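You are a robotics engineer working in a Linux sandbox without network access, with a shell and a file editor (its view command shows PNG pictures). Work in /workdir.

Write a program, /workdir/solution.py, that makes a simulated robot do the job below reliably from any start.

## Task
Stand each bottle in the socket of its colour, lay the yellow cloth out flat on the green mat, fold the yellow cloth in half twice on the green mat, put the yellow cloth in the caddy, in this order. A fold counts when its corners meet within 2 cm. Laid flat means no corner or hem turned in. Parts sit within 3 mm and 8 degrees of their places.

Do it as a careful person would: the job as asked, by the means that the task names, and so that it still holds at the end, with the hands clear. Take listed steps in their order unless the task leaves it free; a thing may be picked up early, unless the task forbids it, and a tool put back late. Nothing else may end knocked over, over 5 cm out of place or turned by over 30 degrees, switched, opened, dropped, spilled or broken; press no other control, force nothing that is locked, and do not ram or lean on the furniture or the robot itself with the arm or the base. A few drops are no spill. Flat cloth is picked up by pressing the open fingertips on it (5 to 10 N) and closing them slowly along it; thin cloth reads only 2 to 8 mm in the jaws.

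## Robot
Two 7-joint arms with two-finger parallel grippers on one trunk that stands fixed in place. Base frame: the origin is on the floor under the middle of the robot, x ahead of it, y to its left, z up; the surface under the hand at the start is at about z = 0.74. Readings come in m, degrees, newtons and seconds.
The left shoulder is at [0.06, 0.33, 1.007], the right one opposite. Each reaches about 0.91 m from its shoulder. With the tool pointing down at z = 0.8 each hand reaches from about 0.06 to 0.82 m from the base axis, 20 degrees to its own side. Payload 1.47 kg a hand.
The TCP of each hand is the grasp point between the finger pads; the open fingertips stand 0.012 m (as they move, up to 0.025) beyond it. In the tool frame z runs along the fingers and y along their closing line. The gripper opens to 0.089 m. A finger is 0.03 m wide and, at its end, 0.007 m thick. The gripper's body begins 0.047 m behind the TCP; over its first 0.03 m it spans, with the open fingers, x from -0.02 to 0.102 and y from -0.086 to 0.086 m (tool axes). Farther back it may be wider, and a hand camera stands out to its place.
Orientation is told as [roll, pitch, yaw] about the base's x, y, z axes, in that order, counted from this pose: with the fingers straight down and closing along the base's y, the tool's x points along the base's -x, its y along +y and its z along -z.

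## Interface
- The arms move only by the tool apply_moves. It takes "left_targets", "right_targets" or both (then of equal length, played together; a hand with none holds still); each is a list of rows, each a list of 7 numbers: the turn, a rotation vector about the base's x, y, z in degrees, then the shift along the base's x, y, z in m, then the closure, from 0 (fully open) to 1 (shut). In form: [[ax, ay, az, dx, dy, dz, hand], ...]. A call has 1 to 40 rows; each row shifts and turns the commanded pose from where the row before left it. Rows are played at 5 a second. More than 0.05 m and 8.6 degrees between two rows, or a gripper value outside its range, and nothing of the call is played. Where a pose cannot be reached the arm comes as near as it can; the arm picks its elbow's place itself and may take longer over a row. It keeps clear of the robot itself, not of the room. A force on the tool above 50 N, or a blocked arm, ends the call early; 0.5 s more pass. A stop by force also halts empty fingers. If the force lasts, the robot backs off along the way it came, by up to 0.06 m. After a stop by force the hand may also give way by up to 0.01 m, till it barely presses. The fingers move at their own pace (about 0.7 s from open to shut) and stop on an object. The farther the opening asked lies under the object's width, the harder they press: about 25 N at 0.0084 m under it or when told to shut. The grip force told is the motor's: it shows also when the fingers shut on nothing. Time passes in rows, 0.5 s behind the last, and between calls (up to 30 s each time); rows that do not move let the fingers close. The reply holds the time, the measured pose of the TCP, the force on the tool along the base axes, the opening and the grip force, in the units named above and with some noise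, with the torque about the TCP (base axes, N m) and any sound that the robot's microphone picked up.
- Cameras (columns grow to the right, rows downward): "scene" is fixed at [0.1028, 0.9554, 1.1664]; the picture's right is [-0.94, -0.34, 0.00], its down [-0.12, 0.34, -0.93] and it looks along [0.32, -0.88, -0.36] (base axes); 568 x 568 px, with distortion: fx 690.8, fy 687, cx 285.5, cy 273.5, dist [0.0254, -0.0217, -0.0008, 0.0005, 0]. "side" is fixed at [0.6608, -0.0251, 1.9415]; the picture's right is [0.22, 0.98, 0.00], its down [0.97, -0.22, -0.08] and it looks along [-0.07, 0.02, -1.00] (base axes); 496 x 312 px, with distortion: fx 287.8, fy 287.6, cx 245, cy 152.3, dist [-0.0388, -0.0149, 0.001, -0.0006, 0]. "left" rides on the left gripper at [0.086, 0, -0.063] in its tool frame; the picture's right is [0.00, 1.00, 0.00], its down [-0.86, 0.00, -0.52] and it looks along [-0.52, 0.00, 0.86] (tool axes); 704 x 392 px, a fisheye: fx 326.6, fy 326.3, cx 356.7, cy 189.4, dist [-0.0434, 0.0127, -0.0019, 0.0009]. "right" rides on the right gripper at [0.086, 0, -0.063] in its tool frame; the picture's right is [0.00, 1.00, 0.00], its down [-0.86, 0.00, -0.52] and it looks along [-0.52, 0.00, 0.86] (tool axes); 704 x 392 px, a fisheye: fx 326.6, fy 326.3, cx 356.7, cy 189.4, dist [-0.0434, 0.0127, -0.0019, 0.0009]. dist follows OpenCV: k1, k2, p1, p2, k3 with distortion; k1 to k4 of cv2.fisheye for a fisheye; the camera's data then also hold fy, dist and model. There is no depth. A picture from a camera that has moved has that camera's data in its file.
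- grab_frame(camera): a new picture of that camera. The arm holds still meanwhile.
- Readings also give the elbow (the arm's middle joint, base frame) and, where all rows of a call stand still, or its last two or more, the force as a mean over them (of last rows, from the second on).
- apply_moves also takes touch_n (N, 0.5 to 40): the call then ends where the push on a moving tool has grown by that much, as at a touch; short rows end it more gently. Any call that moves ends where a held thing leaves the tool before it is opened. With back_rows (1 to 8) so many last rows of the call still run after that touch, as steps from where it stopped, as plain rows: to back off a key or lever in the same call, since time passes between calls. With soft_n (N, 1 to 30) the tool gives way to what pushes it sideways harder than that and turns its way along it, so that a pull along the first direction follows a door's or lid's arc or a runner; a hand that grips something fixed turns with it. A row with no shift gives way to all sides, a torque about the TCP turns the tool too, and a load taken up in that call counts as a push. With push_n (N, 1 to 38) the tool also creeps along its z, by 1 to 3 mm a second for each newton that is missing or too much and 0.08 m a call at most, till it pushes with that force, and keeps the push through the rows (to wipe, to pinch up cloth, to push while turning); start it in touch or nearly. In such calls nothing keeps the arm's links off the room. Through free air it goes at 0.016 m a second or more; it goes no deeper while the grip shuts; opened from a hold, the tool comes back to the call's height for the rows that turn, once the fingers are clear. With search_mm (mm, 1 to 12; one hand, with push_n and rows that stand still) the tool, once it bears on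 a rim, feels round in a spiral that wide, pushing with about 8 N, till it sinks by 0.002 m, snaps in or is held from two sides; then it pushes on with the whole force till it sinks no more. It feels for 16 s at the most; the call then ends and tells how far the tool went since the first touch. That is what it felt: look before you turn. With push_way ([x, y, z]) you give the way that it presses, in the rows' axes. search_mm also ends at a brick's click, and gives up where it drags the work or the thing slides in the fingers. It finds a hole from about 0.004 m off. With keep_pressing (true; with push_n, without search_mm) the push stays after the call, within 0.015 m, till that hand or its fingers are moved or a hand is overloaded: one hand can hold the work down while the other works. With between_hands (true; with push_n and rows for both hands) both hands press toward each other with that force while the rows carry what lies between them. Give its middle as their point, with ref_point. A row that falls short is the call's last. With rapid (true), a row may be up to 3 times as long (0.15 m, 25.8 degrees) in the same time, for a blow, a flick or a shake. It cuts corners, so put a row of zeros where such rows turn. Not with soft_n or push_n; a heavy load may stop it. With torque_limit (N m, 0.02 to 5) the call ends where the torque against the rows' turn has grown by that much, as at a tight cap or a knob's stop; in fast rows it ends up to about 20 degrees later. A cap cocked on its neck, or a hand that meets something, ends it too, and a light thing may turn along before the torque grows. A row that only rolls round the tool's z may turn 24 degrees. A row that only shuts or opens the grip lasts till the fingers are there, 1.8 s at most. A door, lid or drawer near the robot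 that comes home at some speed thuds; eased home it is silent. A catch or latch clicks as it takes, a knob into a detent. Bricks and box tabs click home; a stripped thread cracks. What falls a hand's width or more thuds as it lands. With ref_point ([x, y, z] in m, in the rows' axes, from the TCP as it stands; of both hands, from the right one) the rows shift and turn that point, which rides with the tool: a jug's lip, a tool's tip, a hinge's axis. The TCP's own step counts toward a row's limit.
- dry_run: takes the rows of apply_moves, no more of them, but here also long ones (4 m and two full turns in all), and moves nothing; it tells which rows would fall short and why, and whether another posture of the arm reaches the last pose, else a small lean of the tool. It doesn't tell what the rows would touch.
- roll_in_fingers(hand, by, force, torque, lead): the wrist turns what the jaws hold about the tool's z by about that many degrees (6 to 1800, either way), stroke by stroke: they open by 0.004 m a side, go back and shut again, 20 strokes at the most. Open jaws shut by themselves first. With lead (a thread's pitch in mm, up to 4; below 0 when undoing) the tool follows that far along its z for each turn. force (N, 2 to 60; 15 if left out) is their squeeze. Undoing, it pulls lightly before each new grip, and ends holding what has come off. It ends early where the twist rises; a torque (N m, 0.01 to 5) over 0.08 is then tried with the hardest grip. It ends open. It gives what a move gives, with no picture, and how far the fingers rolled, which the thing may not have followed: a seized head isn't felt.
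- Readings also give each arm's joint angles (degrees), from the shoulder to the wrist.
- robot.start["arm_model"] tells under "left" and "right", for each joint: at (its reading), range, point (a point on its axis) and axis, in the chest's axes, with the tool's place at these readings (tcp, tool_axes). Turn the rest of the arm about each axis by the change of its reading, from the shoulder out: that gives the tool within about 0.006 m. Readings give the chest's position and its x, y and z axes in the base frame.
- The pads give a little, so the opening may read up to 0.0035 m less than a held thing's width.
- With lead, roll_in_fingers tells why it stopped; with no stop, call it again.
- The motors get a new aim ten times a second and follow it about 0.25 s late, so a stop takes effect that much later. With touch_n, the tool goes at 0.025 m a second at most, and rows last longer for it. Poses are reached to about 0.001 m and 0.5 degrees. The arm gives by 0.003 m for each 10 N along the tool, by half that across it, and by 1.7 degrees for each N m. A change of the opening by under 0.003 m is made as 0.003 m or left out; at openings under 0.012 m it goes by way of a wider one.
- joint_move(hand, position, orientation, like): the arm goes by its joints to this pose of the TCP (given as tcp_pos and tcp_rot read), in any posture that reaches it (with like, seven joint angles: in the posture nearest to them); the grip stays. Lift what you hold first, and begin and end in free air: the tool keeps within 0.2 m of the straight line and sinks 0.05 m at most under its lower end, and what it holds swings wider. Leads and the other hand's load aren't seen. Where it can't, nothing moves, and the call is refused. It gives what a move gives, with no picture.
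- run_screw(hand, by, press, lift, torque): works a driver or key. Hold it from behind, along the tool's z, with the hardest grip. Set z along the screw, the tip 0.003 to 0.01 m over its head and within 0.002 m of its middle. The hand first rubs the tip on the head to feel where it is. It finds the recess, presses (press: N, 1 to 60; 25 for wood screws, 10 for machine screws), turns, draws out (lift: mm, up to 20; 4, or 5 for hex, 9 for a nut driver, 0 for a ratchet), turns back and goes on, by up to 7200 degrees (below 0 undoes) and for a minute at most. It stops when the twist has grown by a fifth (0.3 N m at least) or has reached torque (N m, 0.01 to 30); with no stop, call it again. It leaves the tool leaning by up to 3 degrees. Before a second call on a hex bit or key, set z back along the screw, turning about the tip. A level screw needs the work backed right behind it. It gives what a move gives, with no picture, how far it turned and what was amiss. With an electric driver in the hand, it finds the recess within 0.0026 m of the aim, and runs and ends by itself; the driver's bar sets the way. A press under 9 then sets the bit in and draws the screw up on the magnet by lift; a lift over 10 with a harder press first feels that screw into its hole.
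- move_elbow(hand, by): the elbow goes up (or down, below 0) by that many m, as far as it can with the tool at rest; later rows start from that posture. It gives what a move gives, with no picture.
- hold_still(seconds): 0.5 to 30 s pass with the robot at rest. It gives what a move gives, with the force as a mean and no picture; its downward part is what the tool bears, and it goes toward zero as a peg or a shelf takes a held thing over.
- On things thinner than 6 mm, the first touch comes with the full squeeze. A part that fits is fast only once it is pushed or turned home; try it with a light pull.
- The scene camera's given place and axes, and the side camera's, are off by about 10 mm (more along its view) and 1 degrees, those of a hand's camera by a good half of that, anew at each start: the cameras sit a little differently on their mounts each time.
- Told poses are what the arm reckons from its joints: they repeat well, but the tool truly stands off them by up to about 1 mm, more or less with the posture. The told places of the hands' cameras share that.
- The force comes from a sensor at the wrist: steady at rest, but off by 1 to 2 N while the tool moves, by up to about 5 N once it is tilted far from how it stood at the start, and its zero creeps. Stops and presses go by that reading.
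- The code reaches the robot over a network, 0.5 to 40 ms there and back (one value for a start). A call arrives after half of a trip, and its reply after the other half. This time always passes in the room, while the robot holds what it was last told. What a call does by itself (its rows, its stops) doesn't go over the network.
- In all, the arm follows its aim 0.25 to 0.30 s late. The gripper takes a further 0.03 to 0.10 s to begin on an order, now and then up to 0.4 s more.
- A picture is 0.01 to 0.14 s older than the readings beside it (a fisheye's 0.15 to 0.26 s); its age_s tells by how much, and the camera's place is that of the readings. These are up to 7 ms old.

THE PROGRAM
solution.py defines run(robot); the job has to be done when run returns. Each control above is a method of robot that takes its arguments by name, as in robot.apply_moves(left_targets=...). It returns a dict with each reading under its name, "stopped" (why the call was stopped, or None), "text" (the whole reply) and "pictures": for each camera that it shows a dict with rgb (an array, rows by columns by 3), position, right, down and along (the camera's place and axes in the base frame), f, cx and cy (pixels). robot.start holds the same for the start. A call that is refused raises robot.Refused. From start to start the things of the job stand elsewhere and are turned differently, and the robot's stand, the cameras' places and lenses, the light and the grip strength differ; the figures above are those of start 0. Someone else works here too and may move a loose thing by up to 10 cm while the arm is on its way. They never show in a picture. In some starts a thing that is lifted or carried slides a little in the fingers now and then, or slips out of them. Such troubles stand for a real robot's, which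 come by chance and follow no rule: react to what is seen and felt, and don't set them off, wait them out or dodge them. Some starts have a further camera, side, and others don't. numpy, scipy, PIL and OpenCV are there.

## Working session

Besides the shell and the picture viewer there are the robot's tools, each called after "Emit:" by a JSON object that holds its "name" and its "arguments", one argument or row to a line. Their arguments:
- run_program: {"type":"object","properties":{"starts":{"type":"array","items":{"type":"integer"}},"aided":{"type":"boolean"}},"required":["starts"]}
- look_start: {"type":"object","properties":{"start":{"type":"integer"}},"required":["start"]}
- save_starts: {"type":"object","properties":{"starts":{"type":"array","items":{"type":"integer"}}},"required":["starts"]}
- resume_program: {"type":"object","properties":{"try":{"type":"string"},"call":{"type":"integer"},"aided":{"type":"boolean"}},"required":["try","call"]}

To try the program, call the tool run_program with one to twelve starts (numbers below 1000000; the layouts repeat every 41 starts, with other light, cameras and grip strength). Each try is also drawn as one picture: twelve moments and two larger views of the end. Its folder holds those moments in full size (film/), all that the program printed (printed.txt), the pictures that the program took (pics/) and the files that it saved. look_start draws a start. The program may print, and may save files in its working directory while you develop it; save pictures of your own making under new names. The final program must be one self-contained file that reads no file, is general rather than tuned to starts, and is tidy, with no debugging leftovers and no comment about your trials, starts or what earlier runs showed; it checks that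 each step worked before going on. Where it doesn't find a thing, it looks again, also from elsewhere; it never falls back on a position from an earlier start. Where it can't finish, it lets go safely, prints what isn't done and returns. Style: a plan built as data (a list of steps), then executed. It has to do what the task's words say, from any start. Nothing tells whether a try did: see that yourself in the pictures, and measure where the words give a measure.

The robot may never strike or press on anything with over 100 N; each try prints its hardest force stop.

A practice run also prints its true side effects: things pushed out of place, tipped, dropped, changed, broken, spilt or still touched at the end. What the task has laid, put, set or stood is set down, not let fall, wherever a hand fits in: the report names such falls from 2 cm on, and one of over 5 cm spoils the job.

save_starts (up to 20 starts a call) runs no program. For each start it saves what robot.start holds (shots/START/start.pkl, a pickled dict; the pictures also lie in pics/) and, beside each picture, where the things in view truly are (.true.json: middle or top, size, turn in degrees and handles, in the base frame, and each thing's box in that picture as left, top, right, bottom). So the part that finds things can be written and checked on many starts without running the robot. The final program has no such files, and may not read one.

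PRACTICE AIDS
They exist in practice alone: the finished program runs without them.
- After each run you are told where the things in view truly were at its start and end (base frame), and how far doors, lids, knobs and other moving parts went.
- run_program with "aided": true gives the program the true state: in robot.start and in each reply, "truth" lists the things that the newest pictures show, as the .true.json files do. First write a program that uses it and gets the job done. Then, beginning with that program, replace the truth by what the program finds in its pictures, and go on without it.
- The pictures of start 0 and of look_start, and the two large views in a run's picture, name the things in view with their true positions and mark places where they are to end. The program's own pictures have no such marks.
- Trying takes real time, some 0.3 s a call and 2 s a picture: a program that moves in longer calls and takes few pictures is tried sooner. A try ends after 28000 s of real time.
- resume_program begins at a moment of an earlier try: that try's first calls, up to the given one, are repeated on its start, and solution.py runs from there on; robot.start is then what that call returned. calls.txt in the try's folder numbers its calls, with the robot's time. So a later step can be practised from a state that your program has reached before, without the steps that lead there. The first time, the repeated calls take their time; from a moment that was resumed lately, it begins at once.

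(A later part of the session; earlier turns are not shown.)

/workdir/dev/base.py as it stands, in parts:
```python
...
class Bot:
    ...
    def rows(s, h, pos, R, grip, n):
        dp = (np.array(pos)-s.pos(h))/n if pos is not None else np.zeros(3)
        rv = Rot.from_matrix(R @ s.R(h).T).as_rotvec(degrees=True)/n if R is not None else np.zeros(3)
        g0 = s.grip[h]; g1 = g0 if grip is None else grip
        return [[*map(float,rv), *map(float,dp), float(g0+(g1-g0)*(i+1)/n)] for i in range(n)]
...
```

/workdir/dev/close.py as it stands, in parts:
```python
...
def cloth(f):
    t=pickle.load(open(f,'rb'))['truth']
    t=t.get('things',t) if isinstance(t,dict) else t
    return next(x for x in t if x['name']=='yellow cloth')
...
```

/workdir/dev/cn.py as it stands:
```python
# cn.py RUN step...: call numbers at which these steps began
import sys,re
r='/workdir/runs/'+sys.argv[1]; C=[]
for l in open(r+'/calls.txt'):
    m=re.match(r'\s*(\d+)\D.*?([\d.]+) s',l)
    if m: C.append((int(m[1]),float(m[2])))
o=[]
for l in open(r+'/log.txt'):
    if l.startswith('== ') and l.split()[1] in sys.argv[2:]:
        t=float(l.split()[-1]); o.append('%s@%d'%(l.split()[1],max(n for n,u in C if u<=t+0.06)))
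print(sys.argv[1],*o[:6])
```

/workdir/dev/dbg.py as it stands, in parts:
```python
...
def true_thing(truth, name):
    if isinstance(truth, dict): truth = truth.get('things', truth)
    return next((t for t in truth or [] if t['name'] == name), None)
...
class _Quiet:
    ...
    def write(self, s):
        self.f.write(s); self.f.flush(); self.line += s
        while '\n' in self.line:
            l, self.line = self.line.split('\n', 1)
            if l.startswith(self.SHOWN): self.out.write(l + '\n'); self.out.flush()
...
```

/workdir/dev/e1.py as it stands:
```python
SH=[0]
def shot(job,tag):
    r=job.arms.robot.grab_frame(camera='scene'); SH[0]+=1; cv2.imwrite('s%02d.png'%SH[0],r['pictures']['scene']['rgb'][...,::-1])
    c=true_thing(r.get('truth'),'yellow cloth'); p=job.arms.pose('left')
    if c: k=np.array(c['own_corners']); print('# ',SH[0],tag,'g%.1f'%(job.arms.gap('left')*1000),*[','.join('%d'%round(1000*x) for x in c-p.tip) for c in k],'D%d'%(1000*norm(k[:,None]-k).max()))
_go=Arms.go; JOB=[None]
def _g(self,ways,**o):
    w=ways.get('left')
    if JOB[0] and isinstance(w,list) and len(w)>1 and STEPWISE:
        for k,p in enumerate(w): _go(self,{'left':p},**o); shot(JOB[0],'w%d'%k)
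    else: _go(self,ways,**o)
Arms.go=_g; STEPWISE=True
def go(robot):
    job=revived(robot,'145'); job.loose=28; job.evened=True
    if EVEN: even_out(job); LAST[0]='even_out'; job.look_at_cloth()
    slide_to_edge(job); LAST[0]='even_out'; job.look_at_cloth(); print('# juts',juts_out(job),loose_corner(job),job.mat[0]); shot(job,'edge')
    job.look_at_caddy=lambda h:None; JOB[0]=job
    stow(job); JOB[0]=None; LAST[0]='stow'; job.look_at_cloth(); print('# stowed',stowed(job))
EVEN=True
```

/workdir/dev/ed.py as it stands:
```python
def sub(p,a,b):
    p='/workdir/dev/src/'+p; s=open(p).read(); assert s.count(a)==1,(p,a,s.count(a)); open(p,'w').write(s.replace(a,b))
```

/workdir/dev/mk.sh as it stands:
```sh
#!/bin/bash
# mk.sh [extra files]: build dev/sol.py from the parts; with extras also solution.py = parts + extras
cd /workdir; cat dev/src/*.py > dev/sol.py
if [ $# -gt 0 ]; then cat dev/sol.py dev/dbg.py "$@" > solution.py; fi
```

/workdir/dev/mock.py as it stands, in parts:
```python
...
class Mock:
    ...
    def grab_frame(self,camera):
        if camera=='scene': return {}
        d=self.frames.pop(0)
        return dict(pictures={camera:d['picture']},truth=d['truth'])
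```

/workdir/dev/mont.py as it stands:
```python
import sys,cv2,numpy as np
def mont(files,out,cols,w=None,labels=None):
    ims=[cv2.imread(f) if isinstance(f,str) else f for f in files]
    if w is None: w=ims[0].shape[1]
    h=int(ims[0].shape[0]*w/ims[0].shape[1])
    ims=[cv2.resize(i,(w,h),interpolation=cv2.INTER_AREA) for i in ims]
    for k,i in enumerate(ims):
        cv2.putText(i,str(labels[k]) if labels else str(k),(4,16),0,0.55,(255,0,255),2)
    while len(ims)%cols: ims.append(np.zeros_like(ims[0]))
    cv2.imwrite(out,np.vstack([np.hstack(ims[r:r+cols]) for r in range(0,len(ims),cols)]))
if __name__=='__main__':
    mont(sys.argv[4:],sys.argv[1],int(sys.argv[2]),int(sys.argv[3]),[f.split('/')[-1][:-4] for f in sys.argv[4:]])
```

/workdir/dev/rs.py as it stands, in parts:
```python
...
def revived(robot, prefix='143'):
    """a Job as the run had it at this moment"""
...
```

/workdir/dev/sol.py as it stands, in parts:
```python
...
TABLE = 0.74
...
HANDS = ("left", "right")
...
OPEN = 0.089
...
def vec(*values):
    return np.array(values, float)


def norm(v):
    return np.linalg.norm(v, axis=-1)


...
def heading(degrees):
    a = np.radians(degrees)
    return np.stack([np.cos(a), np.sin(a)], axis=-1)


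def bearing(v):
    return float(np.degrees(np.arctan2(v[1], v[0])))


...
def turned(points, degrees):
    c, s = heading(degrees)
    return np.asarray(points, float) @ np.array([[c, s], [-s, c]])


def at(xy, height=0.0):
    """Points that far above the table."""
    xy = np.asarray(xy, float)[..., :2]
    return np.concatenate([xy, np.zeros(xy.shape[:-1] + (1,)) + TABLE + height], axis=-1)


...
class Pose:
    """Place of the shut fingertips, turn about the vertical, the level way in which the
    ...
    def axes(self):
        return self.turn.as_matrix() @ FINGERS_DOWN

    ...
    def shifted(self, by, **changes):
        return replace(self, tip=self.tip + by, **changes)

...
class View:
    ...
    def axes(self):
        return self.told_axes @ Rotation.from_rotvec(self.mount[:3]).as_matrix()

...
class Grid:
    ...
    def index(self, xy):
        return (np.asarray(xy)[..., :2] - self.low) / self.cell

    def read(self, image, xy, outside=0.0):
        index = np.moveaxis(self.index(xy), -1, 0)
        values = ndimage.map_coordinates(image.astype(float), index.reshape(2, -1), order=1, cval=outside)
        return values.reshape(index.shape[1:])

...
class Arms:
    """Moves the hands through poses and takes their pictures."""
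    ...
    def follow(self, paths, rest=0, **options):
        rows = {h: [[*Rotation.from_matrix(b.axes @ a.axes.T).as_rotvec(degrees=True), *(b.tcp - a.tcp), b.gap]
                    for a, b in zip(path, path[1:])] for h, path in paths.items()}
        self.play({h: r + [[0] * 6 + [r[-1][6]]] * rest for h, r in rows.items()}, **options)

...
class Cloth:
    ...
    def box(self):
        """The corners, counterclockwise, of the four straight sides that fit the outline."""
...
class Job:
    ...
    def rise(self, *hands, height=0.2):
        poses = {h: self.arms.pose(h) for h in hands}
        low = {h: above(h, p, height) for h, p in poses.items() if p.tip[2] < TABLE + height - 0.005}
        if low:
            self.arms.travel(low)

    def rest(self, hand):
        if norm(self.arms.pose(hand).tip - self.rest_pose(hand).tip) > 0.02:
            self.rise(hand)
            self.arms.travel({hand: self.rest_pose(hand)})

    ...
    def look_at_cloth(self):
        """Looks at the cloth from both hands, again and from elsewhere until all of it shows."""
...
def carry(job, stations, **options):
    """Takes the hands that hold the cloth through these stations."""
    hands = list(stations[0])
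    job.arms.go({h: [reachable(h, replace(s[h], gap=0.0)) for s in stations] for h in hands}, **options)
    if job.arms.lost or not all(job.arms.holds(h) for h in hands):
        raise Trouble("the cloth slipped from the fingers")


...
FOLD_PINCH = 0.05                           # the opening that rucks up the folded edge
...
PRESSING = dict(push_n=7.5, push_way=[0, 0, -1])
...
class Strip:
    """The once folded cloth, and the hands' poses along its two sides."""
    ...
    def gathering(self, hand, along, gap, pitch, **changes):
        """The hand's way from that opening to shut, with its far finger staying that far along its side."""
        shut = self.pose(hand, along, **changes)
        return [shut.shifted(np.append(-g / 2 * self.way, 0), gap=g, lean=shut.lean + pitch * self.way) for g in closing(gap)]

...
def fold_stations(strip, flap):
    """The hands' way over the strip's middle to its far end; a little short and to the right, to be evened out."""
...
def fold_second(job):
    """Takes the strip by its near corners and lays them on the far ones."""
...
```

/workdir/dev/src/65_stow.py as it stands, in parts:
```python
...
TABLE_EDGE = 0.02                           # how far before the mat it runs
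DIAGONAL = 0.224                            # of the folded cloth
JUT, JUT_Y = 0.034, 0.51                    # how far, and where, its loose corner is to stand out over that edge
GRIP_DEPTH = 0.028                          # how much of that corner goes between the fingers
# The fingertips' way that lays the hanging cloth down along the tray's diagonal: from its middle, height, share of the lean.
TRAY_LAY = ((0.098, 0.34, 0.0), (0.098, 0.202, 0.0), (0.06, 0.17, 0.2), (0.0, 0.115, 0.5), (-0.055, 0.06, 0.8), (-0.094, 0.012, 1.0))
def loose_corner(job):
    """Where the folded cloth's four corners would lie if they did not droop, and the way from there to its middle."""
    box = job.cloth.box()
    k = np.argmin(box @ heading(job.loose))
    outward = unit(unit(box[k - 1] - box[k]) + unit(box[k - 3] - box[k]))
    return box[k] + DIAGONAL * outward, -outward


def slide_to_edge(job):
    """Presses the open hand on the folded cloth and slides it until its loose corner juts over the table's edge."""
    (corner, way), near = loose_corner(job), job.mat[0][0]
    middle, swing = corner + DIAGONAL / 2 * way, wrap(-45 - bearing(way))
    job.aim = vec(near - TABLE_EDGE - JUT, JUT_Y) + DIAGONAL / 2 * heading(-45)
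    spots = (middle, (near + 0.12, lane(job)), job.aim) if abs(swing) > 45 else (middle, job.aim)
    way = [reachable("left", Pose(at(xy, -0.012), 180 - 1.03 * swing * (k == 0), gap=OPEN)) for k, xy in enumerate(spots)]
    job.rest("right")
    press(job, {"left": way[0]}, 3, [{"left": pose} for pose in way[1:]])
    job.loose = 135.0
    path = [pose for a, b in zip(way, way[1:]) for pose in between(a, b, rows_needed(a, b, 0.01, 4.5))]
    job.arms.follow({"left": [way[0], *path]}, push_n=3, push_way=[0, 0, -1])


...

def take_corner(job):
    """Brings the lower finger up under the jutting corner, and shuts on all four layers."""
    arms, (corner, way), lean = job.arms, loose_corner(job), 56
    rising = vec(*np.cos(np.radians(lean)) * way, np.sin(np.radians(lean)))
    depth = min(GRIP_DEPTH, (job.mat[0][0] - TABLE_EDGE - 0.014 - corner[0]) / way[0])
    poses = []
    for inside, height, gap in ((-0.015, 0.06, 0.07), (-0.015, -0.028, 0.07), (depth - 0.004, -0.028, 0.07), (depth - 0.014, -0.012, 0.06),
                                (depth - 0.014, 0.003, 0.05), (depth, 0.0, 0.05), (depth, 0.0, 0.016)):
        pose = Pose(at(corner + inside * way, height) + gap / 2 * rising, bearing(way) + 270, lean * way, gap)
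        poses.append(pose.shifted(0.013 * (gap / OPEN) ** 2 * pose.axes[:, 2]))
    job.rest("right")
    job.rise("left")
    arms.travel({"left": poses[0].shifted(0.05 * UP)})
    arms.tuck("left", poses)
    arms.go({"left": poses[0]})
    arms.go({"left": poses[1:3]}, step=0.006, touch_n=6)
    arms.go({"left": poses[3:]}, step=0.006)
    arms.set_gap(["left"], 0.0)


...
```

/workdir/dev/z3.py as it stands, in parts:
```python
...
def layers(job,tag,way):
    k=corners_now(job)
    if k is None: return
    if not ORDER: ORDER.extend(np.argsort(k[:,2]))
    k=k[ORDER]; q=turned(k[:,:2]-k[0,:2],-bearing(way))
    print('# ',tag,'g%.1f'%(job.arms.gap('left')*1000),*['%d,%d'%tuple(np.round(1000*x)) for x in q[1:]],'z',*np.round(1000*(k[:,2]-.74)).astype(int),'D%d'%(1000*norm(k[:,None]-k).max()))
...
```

Emit:
{"name": "resume_program", "arguments": {
  "try": "145_start157",
  "call": 279,
  "aided": true
}}

```text
start 157: the program ran to its end; ended at 681 s after 85 calls; force stops 0; side effects: none; picture: runs/146_start157/film.png
truly, at the start (base frame, m): bike wash bottle middle [0.418, -0.217, 0.803], turned -110.0 degrees; wet lube bottle middle [0.41, -0.139, 0.799], turned -97.0 degrees; chain cleaner bottle middle [0.42, -0.065, 0.798], turned -84.0 degrees; dry lube bottle middle [0.522, -0.063, 0.799], turned -70.0 degrees; frame polish bottle middle [0.515, -0.135, 0.794], turned -70.0 degrees; tyre sealant bottle middle [0.524, -0.215, 0.801], turned -70.0 degrees; yellow cloth middle [0.558, 0.261, 0.763], its own corners [[0.592, 0.138, 0.741], [0.581, 0.264, 0.741], [0.445, 0.378, 0.745], [0.622, 0.254, 0.748]], 25% lying open; green mat top [0.61, 0.025, 0.74], turned -90.0 degrees; caddy top [0.475, -0.141, 0.744], turned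 -90.0 degrees; folded red jersey middle [0.505, -0.475, 0.771], turned -89.0 degrees; folded red jersey middle [0.515, -0.471, 0.75], turned -91.0 degrees; care caddy middle [0.51, -0.175, 0.755], turned -90.0 degrees
truly, at the end (base frame, m): bike wash bottle middle [0.619, -0.058, 0.803], turned -110.0 degrees; wet lube bottle middle [0.62, -0.133, 0.799], turned -97.0 degrees; chain cleaner bottle middle [0.619, -0.211, 0.798], turned -84.0 degrees; dry lube bottle middle [0.619, -0.295, 0.799], turned -70.0 degrees; frame polish bottle middle [0.524, -0.295, 0.794], turned -70.0 degrees; tyre sealant bottle middle [0.425, -0.295, 0.801], turned -70.0 degrees; yellow cloth middle [0.499, -0.172, 0.767], its own corners [[0.399, -0.07, 0.757], [0.483, -0.196, 0.745], [0.487, -0.253, 0.75], [0.396, -0.098, 0.758]], 22% lying open; green mat top [0.61, 0.025, 0.74], turned -90.0 degrees; caddy top [0.475, -0.141, 0.744], turned -90.0 degrees; care caddy middle [0.51, -0.175, 0.755], turned -90.0 degrees; folded red jersey middle [0.505, -0.475, 0.771], turned -89.0 degrees; folded red jersey middle [0.515, -0.471, 0.75], turned -91.0 degrees
# look 2 even_out A0.28 box 158 160 162 169 f12 s4 c307 |0.27 z 9 2 1 19 D35 10,2 7,2 6,2 -23,-6 t599
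# look 4 even_out A0.24 box 143 146 153 162 f12 s5 c23 |0.26 z -18 -25 -29 -10 D41 -7,9 6,8 6,8 -4,-26 t626
# juts True (array([0.2816, 0.5073]), array([ 0.7564, -0.6541])) [ 0.341 -0.354]
#  1 edge g14.4 -63,-64,-338 -51,-69,-345 -51,-69,-349 -71,-99,-330 D40
#  2 w0 g69.6 5,7,-14 17,2,-21 17,2,-25 -3,-28,-6 D40
#  3 w1 g69.9 -24,32,-14 -11,27,-22 -10,26,-25 -32,-2,-7 D39
#  4 w0 g59.5 -23,20,-14 -3,17,-34 -3,18,-38 -23,-14,-12 D45
#  5 w1 g50.4 -18,13,-9 0,15,-46 1,16,-50 -19,-19,-17 D52
#  6 w2 g50.4 -16,8,-7 -3,24,-44 -1,24,-48 -24,-16,-26 D51
#  7 w3 g16.4 -9,1,7 4,16,-31 5,17,-37 -15,-24,-13 D51
# shut 2.0
#  8 w0 g2.0 -7,1,8 -7,26,-75 -6,27,-79 -7,-28,2 D97
#  9 w1 g2.0 -5,-1,9 -49,60,-149 -48,61,-154 -5,-28,1 D183
#  10 w2 g2.0 -1,-2,10 -109,103,-219 -111,106,-224 -6,-28,-5 D280
#  11 w3 g2.0 -2,-2,10 -24,-51,-295 -18,-62,-309 -2,-26,-2 D324
#  12 w0 g2.0 -4,-1,10 -52,6,-202 -55,-43,-197 -6,-28,-1 D217
#  13 w1 g2.0 -3,-1,11 -24,-20,-168 -27,-70,-163 -8,-28,-4 D188
#  14 w2 g2.0 -4,0,10 18,-62,-115 14,-112,-110 -11,-29,-4 D165
#  15 w3 g2.0 -5,1,9 54,-102,-59 50,-152,-53 -12,-30,-1 D174
#  16 w4 g1.6 -6,2,10 74,-121,-10 78,-178,-4 -15,-29,5 D199
#  17 w0 g19.6 -1,-4,-37 83,-130,-49 87,-187,-44 -4,-32,-36 D203
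#  18 w1 g19.6 -3,-4,-128 81,-130,-140 85,-187,-135 -6,-32,-127 D203
# look 6 stow A0.23 box 102 117 212 216 f31 s44 c829 |0.22 z 17 5 10 18 D203 -66,67 53,-27 74,-80 -60,40 t680
# stowed False
```

```bash
cd /workdir/dev; cat > sh.py <<'EOF'
import sys,glob,cv2,numpy as np
from mont import mont
r=sorted(glob.glob('/workdir/runs/%s*'%sys.argv[1]))[-1]; x0,y0,x1,y1=map(int,sys.argv[2].split(',')); ks=sys.argv[4:] 
fs=[r+'/s%02d.png'%int(k) for k in ks] or sorted(glob.glob(r+'/s??.png'))
ims=[cv2.imread(f)[y0:y1,x0:x1] for f in fs]; mont(ims,'/workdir/dev/m1.png',int(sys.argv[3]),labels=[f[-6:-4] for f in fs])
EOF
ls ../runs | tail -1; python3 sh.py 146 200,200,568,568 4 1 3 4 5 6 7 8 9
```

```text
146_start157
```

View /workdir/dev/m1.png

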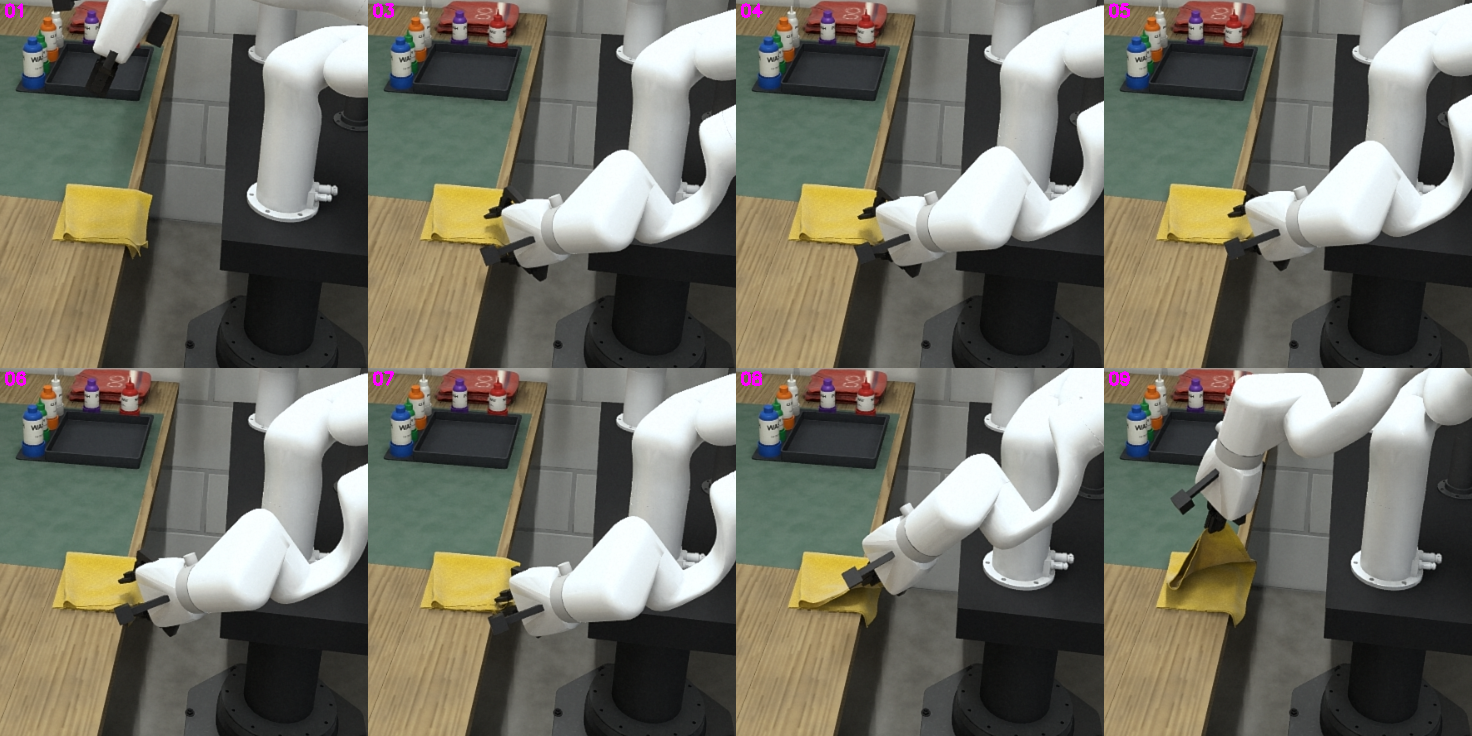

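```bash
cd /workdir/dev; python3 - <<'EOF'
from ed import sub
s=open('src/65_stow.py').read()
i=s.index('def take_corner'); j=s.index('    job.rest("right")\n    job.rise("left")')
s=s[:i]+'''def take_corner(job):
    """Brings the lower finger up under the jutting corner, slides it on over the table, and shuts on all four layers."""
    arms, way, lean = job.arms, heading(-35), 56
    rising = vec(*np.cos(np.radians(lean)) * way, np.sin(np.radians(lean)))
    spot, poses = vec(job.mat[0][0] - TABLE_EDGE - 0.012, loose_corner(job)[0][1] - 0.019), []
    for ahead, height, gap in CORNER_SCOOP:
        pose = Pose(at(spot + ahead * way, height) + gap / 2 * rising, bearing(way) + 270, lean * way, gap)
        poses.append(pose.shifted(0.013 * (gap / OPEN) ** 2 * pose.axes[:, 2]))
'''+s[j:]
s=s.replace('''JUT, JUT_Y = 0.034, 0.51 ''','''JUT, JUT_Y = 0.025, 0.53 ''')
s=s.replace('''GRIP_DEPTH = 0.028                          # how much of that corner goes between the fingers
''','''# The lower fingertip's way under that corner: from just before the table's edge, height, opening.
CORNER_SCOOP = ((-0.035, 0.05, 0.074), (-0.035, -0.034, 0.074), (0.0, -0.034, 0.074), (0.0, -0.012, 0.062), (-0.004, 0.009, 0.05),
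                (0.012, 0.008, 0.05), (0.012, 0.008, 0.016))
''')
open('src/65_stow.py','w').write(s)
EOF
cat >> e1.py <<'EOF'
_press=press
def press(job,*a):
    shot(job,'before press'); _press(job,*a); shot(job,'pressed')
EOF
./mk.sh dev/rep.py dev/rs.py dev/e1.py; grep -n "iron\|n1[5-9] " ../runs/146_start157/log.txt | head -3 | cut -c1-200; sed -n 6,14p ../runs/146_start157/log.txt | cut -c1-150
```

```text
2:== iron call? 554.8
9:   . n17 t572.5 r25 l[0.6601, 0.2687, 0.7346] y127 l[-0.0, 0.0] F[-0.5, -0.6, 2.8] g80.9 b[0.48 1.13] p[0.48 1.14] 
10:   . n19 t577.1 r14 l[0.6665, 0.2727, 0.8842] y263 l[-3.0, 0.0] F[0.4, -0.2, 0.2] g30.8 b[0.42 1.21] p[0.43 1.21] 
   . n4 t565.9 r1 l[0.632, 0.248, 0.7549] y127 l[0.0, -0.0] F[0.0, -0.5, 0.5] g13.3 b[0.49 1.14] p[0.49 1.14] 
   . n3 t567.4 r6 l[0.6331, 0.2486, 0.7442] y128 l[0.0, -0.0] F[0.3, 0.1, 1.5] g12.0 b[0.49 1.14] p[0.49 1.14] TOUCH
   . n3 t568.6 r10 l[0.6335, 0.2484, 0.7435] y128 l[0.0, -0.0] F[-1.0, 0.9, 5.6] g12.0 b[0.49 1.14] p[0.49 1.14] 
   . n17 t572.5 r25 l[0.6601, 0.2687, 0.7346] y127 l[-0.0, 0.0] F[-0.5, -0.6, 2.8] g80.9 b[0.48 1.13] p[0.48 1.14] 
   . n19 t577.1 r14 l[0.6665, 0.2727, 0.8842] y263 l[-3.0, 0.0] F[0.4, -0.2, 0.2] g30.8 b[0.42 1.21] p[0.43 1.21] 
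   . n4 t578.6 r2 l[0.6649, 0.2726, 0.7569] y263 l[-3.0, 0.0] F[0.3, -0.2, 0.1] g30.8 b[0.44 1.17] p[0.44 1.17] 
   . n3 t579.8 r4 l[0.6664, 0.2726, 0.7464] y263 l[-3.0, 0.0] F[0.3, 0.0, 0.8] g30.8 b[0.44 1.16] p[0.44 1.16] 
   . n3 t580.9 r6 l[0.6669, 0.2729, 0.7447] y263 l[-3.0, 1.0] F[-0.2, 0.2, 3.8] g30.8 b[0.44 1.16] p[0.44 1.16] 
   . n5 t582.5 r9 l[0.6756, 0.2709, 0.7442] y263 l[-3.0, 0.0] F[-0.2, 0.4, 4.2] g12.7 b[0.43 1.16] p[0.43 1.16] 
```

Emit:
{"name": "resume_program", "arguments": {
  "try": "145_start157",
  "call": 279,
  "aided": true
}}

```text
start 157: the program ran to its end; ended at 700 s after 99 calls; force stops 0; side effects: none; picture: runs/147_start157/film.png
truly, at the start (base frame, m): bike wash bottle middle [0.418, -0.217, 0.803], turned -110.0 degrees; wet lube bottle middle [0.41, -0.139, 0.799], turned -97.0 degrees; chain cleaner bottle middle [0.42, -0.065, 0.798], turned -84.0 degrees; dry lube bottle middle [0.522, -0.063, 0.799], turned -70.0 degrees; frame polish bottle middle [0.515, -0.135, 0.794], turned -70.0 degrees; tyre sealant bottle middle [0.524, -0.215, 0.801], turned -70.0 degrees; yellow cloth middle [0.558, 0.261, 0.763], its own corners [[0.592, 0.138, 0.741], [0.581, 0.264, 0.741], [0.445, 0.378, 0.745], [0.622, 0.254, 0.748]], 25% lying open; green mat top [0.61, 0.025, 0.74], turned -90.0 degrees; caddy top [0.475, -0.141, 0.744], turned -90.0 degrees; folded red jersey middle [0.505, -0.475, 0.771], turned -89.0 degrees; folded red jersey middle [0.515, -0.471, 0.75], turned -91.0 degrees; care caddy middle [0.51, -0.175, 0.755], turned -90.0 degrees
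truly, at the end (base frame, m): bike wash bottle middle [0.619, -0.058, 0.803], turned -110.0 degrees; wet lube bottle middle [0.62, -0.133, 0.799], turned -97.0 degrees; chain cleaner bottle middle [0.619, -0.211, 0.798], turned -84.0 degrees; dry lube bottle middle [0.619, -0.295, 0.799], turned -70.0 degrees; frame polish bottle middle [0.524, -0.295, 0.794], turned -70.0 degrees; tyre sealant bottle middle [0.425, -0.295, 0.801], turned -70.0 degrees; yellow cloth middle [0.451, -0.13, 0.748], its own corners [[0.388, -0.046, 0.754], [0.388, -0.047, 0.747], [0.387, -0.048, 0.745], [0.393, -0.068, 0.762]], 26% lying open; green mat top [0.61, 0.025, 0.74], turned -90.0 degrees; caddy top [0.475, -0.141, 0.744], turned -90.0 degrees; care caddy middle [0.51, -0.175, 0.755], turned -90.0 degrees; folded red jersey middle [0.505, -0.475, 0.771], turned -89.0 degrees; folded red jersey middle [0.515, -0.471, 0.75], turned -91.0 degrees
#  1 before press g13.3 99,-111,-307 98,-108,-318 97,-107,-319 72,-118,-301 D32
#  2 pressed g12.0 57,41,9 56,45,-2 55,46,-3 29,33,15 D34
#  3 before press g80.9 48,33,9 45,35,8 44,37,7 38,37,20 D15
#  4 pressed g31.2 37,31,3 35,34,-2 34,35,-4 20,28,16 D25
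#  5 before press g12.3 30,32,-34 28,34,-40 26,36,-41 10,30,-20 D27
#  6 pressed g29.3 39,29,3 36,31,-3 35,32,-4 18,26,15 D26
# look 2 even_out A0.26 box 157 157 160 160 f7 s5 c1 |0.26 z 9 2 1 22 D27 6,1 4,3 2,3 -12,-7 t601
#  7 before press g12.7 115,-94,-311 113,-92,-318 111,-91,-319 95,-96,-298 D27
#  8 pressed g88.8 86,67,18 84,69,11 83,70,10 66,65,31 D27
# look 4 even_out A0.26 box 155 157 160 160 f7 s0 c0 |0.26 z -1 -10 -12 15 D31 -4,6 0,4 0,2 4,-13 t629
# juts True (array([0.2925, 0.5267]), array([ 0.7405, -0.6721])) [ 0.341 -0.354]
#  9 edge g14.0 -70,-45,-321 -67,-48,-330 -68,-50,-332 -69,-65,-305 D30
#  10 w0 g74.0 -7,14,7 -4,11,-2 -5,9,-4 -6,-6,23 D30
#  11 w1 g74.0 -36,35,7 -33,32,-2 -34,30,-4 -35,15,23 D30
#  12 w0 g62.4 -31,30,-3 -32,28,-7 -32,26,-9 -27,10,9 D24
#  13 w1 g50.1 -20,22,-2 -23,21,-6 -24,19,-8 -11,0,3 D25
#  14 w2 g50.1 -29,30,7 -31,28,1 -28,25,-4 -19,6,10 D26
#  15 w3 g15.6 -19,23,18 -21,21,14 -19,19,9 -13,3,16 D20
# shut 5.6
#  16 w0 g5.6 -12,21,26 -14,19,24 -12,16,19 -11,4,16 D19
#  17 w1 g5.6 -4,14,33 -6,12,30 -6,11,26 -6,0,19 D19
#  18 w2 g5.6 4,6,35 2,4,33 0,4,29 -1,-6,20 D19
#  19 w3 g5.6 5,6,34 2,5,32 1,5,28 -1,-5,19 D19
#  20 w0 g5.6 2,10,33 -1,9,31 -2,8,27 -4,-2,19 D19
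#  21 w1 g5.6 3,8,35 0,7,32 -1,7,28 -4,-3,20 D19
#  22 w2 g5.6 -2,12,33 -4,10,31 -4,10,27 -6,-1,19 D19
#  23 w3 g5.6 -5,16,32 -6,14,29 -6,13,25 -8,1,19 D20
#  24 w4 g6.8 -7,17,30 -9,16,27 -9,15,23 -9,2,18 D19
#  25 w0 g19.6 -11,20,-41 -11,19,-48 -12,18,-50 -6,-2,-33 D26
#  26 w1 g19.6 -12,19,-131 -12,18,-138 -13,17,-140 -7,-3,-123 D26
# look 6 stow A0.28 box 157 163 165 166 f7 s8 c0 |0.26 z 14 7 5 22 D27 -3,6 -3,5 -3,3 9,-14 t699
# stowed False
```

```bash
cd /workdir/dev; for s in 157 158 160 161 163 165 166 167 159 164; do python3 cn.py 145_start$s fold_second; done; cat > e2.py <<'EOF'
SH=[0]; JOB=[None]; AX=[0]
def shot(job,tag,pic=True):
    r=job.arms.robot.grab_frame(camera='left' if pic else 'scene'); SH[0]+=1
    if pic: cv2.imwrite('s%02d.png'%SH[0],r['pictures']['left']['rgb'][...,::-1])
    c=true_thing(r.get('truth'),'yellow cloth'); p=job.arms.pose('left')
    if c:
        k=np.array(c['own_corners']); ix=np.argsort(norm(k-p.tip))[:2]; ix.sort()
        print('# ',SH[0],tag,'g%.1f'%(job.arms.gap('left')*1000),'h%d'%(1000*(p.tip[2]-TABLE)),*['%d: %d,%d,%d'%(i,*np.round(1000*turned((k[i]-p.tip)[:2],-AX[0])),round(1000*(k[i]-p.tip)[2])) for i in ix])
_pl=Arms.play
def _p(self,rows,**o):
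    n=len(next(iter(rows.values())))
    if JOB[0] and 'push_n' in o and list(rows)==['left'] and n>8:
        for a,b in ((0,3),(3,5),(5,8),(8,n)): _pl(self,{'left':rows['left'][a:b]},**o); shot(JOB[0],'close')
        return
    _pl(self,rows,**o)
    if JOB[0] and self.pose('left').tip[2]<TABLE+0.13 and (n>3 or 'push_n' in o): shot(JOB[0],'%s n%d'%(''.join(h[0] for h in rows),n))
Arms.play=_p
def go(robot):
    job=revived(robot,'145'); AX[0]=Strip(job.cloth.box()).axis; JOB[0]=job
    fold_second(job); JOB[0]=None; LAST[0]='fold_second'; job.look_at_cloth()
EOF
./mk.sh dev/rep.py dev/rs.py dev/e2.py
```

```text
145_start157 fold_second@253
145_start158 fold_second@343
145_start160 fold_second@273 fold_second@733
145_start161 fold_second@303 fold_second@329 fold_second@498
145_start163 fold_second@279 fold_second@604
145_start165 fold_second@338 fold_second@610
145_start166 fold_second@293 fold_second@523
145_start167 fold_second@247 fold_second@483
145_start159 fold_second@235
145_start164 fold_second@263
```

Emit:
{"name": "resume_program", "arguments": {
  "try": "145_start157",
  "call": 253,
  "aided": true
}}

```text
start 157: the program ran to its end; ended at 559 s after 44 calls; force stops 0; side effects: none; picture: runs/148_start157/film.png
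truly, at the start (base frame, m): bike wash bottle middle [0.418, -0.217, 0.803], turned -110.0 degrees; wet lube bottle middle [0.41, -0.139, 0.799], turned -97.0 degrees; chain cleaner bottle middle [0.42, -0.065, 0.798], turned -84.0 degrees; dry lube bottle middle [0.522, -0.063, 0.799], turned -70.0 degrees; frame polish bottle middle [0.515, -0.135, 0.794], turned -70.0 degrees; tyre sealant bottle middle [0.524, -0.215, 0.801], turned -70.0 degrees; yellow cloth middle [0.558, 0.261, 0.763], its own corners [[0.592, 0.138, 0.741], [0.581, 0.264, 0.741], [0.445, 0.378, 0.745], [0.622, 0.254, 0.748]], 25% lying open; green mat top [0.61, 0.025, 0.74], turned -90.0 degrees; caddy top [0.475, -0.141, 0.744], turned -90.0 degrees; folded red jersey middle [0.505, -0.475, 0.771], turned -89.0 degrees; folded red jersey middle [0.515, -0.471, 0.75], turned -91.0 degrees; care caddy middle [0.51, -0.175, 0.755], turned -90.0 degrees
truly, at the end (base frame, m): bike wash bottle middle [0.619, -0.058, 0.803], turned -110.0 degrees; wet lube bottle middle [0.62, -0.133, 0.799], turned -97.0 degrees; chain cleaner bottle middle [0.619, -0.211, 0.798], turned -84.0 degrees; dry lube bottle middle [0.619, -0.295, 0.799], turned -70.0 degrees; frame polish bottle middle [0.524, -0.295, 0.794], turned -70.0 degrees; tyre sealant bottle middle [0.425, -0.295, 0.801], turned -70.0 degrees; yellow cloth middle [0.61, 0.231, 0.744], its own corners [[0.695, 0.287, 0.754], [0.693, 0.294, 0.742], [0.692, 0.296, 0.741], [0.666, 0.283, 0.759]], 26% lying open; green mat top [0.61, 0.025, 0.74], turned -90.0 degrees; caddy top [0.475, -0.141, 0.744], turned -90.0 degrees; new bearing middle [0.638, 0.513, 0.762], turned -90.0 degrees; scrap tin middle [0.725, 0.475, 0.754], turned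 -90.0 degrees; short black stem middle [0.83, 0.523, 0.778], turned 0.0 degrees; care caddy middle [0.51, -0.175, 0.755], turned -90.0 degrees; red junior jersey middle [0.823, 0.249, 0.772], its own corners (two of the hem, then the upper outer ends) [[0.744, 0.245, 0.741], [0.816, 0.253, 0.741], [0.872, 0.151, 0.741], [0.768, 0.326, 0.741]], the middle of its top edge [0.907, 0.227, 0.745], 21% lying open
#  1 lr n4 g50.4 h14 0: -3,13,-6 3: -6,18,-13
#  2 lr n3 g51.6 h-1 0: -5,13,10 3: -9,18,2
#  3 r n10 g51.6 h-1 0: -2,6,5 3: -8,12,2
# pinched 7.2 from 50
#  4 r n8 g51.6 h-1 0: 4,9,21 3: -6,3,2
#  5 close g38.7 h0 0: -2,9,20 3: -12,3,0
#  6 close g30.4 h1 0: -7,9,20 3: -13,3,0
#  7 close g18.9 h1 0: -8,9,19 3: -8,3,1
#  8 close g3.2 h2 0: 0,13,26 3: 0,0,3
# pinched 3.2 from 50
#  9 r n7 g3.2 h2 0: 0,13,26 3: -1,0,3
#  10 r n10 g3.2 h2 0: 0,13,26 3: -1,0,3
#  11 r n4 g3.2 h2 0: 0,13,26 3: -1,0,3
#  12 r n3 g3.2 h2 0: 0,13,26 3: -1,0,3
#  13 l n10 g3.2 h50 0: 1,18,22 3: -1,1,2
# lifted share 0.00 z 72 53
#  14 r n10 g3.2 h50 0: 0,17,22 3: 0,1,2
# pinched 2.3 from 50
#  15 lr n29 g3.2 h8 0: 1,10,26 3: 0,0,3
#  16 lr n4 g47.2 h11 0: 8,14,2 3: -20,4,7
#  17 lr n5 g47.6 h71 0: 8,14,-58 3: -20,4,-53
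# look 3 fold_second A0.27 box 157 158 159 161 f7 s1 c99 |0.26 z 14 2 1 19 D34 9,0 5,6 3,7 -17,-13 t558
```

```bash
cd /workdir/dev; python3 sh.py 148 215,130,495,340 5
```

```text
(no output)
```

View /workdir/dev/m1.png

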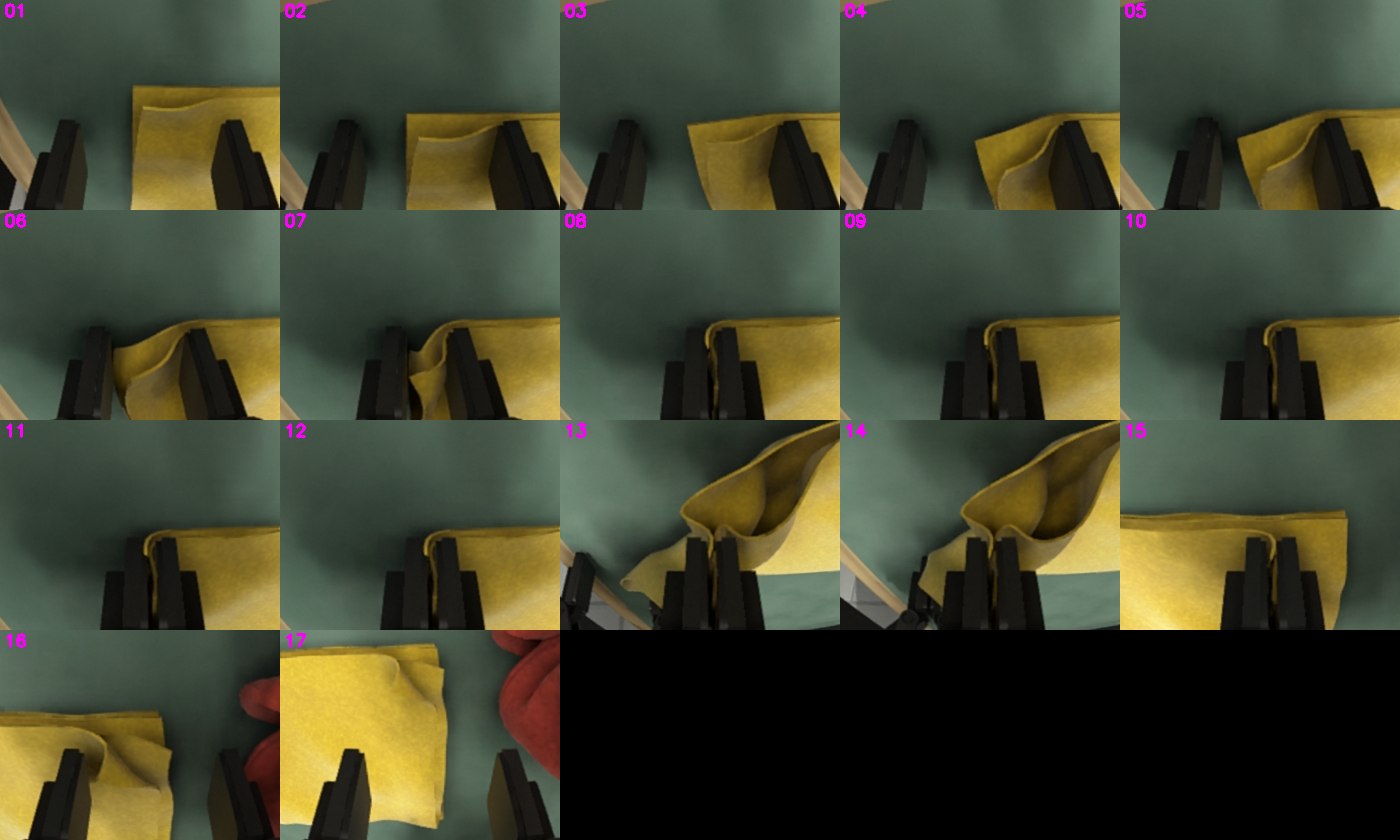

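```bash
cd /workdir/dev; sed -n '1,7p' e2.py > e3.py; cat >> e3.py <<'EOF'
def go(robot):
    job=revived(robot,'145'); strip=Strip(job.cloth.box()); AX[0]=strip.axis; arms=job.arms; flap=0.034
    pins = {hand: strip.gathering(hand, flap, flap + 0.016, 1.6) for hand in HANDS}
    ruck = strip.gathering("right", FOLD_PINCH + 0.004, FOLD_PINCH, 0.0, inward=-0.002, roll=0.0)
    press(job, {"left": pins["left"][0], "right": ruck[0]}, 7.5, fold_stations(strip, flap))
    arms.follow({"right": ruck}, **PRESSING); shot(job,'rucked')
    for a,h,i,r in ((5,30,6,18),(0,70,24,25),(0,85,38,30),(0,100,58,35),(25,100,62,35),(45,90,62,35),(70,65,50,30),(45,60,28,18),(10,75,20,18),(10,95,35,25),(10,112,55,35)):
        try: carry(job,[{"right":strip.pose("right",flap+a/1000,h/1000,i/1000,r)}],step=0.012,rest=1)
        except Trouble as e: print('#',e)
        shot(job,str((a,h,i,r)))
EOF
./mk.sh dev/rep.py dev/rs.py dev/e3.py
```

```text
(no output)
```

Emit:
{"name": "resume_program", "arguments": {
  "try": "145_start157",
  "call": 253,
  "aided": true
}}

```text
start 157: the program ran to its end; ended at 536 s after 30 calls; force stops 0; side effects: care cloth is still touched; picture: runs/149_start157/film.png
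truly, at the start (base frame, m): bike wash bottle middle [0.418, -0.217, 0.803], turned -110.0 degrees; wet lube bottle middle [0.41, -0.139, 0.799], turned -97.0 degrees; chain cleaner bottle middle [0.42, -0.065, 0.798], turned -84.0 degrees; dry lube bottle middle [0.522, -0.063, 0.799], turned -70.0 degrees; frame polish bottle middle [0.515, -0.135, 0.794], turned -70.0 degrees; tyre sealant bottle middle [0.524, -0.215, 0.801], turned -70.0 degrees; yellow cloth middle [0.558, 0.261, 0.763], its own corners [[0.592, 0.138, 0.741], [0.581, 0.264, 0.741], [0.445, 0.378, 0.745], [0.622, 0.254, 0.748]], 25% lying open; green mat top [0.61, 0.025, 0.74], turned -90.0 degrees; caddy top [0.475, -0.141, 0.744], turned -90.0 degrees; folded red jersey middle [0.505, -0.475, 0.771], turned -89.0 degrees; folded red jersey middle [0.515, -0.471, 0.75], turned -91.0 degrees; care caddy middle [0.51, -0.175, 0.755], turned -90.0 degrees
truly, at the end (base frame, m): bike wash bottle middle [0.619, -0.058, 0.803], turned -110.0 degrees; wet lube bottle middle [0.62, -0.133, 0.799], turned -97.0 degrees; chain cleaner bottle middle [0.619, -0.211, 0.798], turned -84.0 degrees; dry lube bottle middle [0.619, -0.295, 0.799], turned -70.0 degrees; frame polish bottle middle [0.524, -0.295, 0.794], turned -70.0 degrees; tyre sealant bottle middle [0.425, -0.295, 0.801], turned -70.0 degrees; yellow cloth middle [0.513, 0.256, 0.766], its own corners [[0.391, 0.323, 0.749], [0.674, 0.253, 0.743], [0.675, 0.255, 0.741], [0.385, 0.322, 0.741]], 38% lying open; green mat top [0.61, 0.025, 0.74], turned -90.0 degrees; caddy top [0.475, -0.141, 0.744], turned -90.0 degrees; new bearing middle [0.638, 0.513, 0.762], turned -90.0 degrees; scrap tin middle [0.725, 0.475, 0.754], turned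 -90.0 degrees; red junior jersey middle [0.823, 0.249, 0.772], its own corners (two of the hem, then the upper outer ends) [[0.744, 0.245, 0.741], [0.816, 0.253, 0.741], [0.872, 0.151, 0.741], [0.768, 0.326, 0.741]], the middle of its top edge [0.907, 0.227, 0.745], 21% lying open; care caddy middle [0.51, -0.175, 0.755], turned -90.0 degrees
# pinched 4.4 from 50
```

```bash
cd /workdir/dev; python3 sh.py 149 255,150,505,392 6
```

```text
(no output)
```

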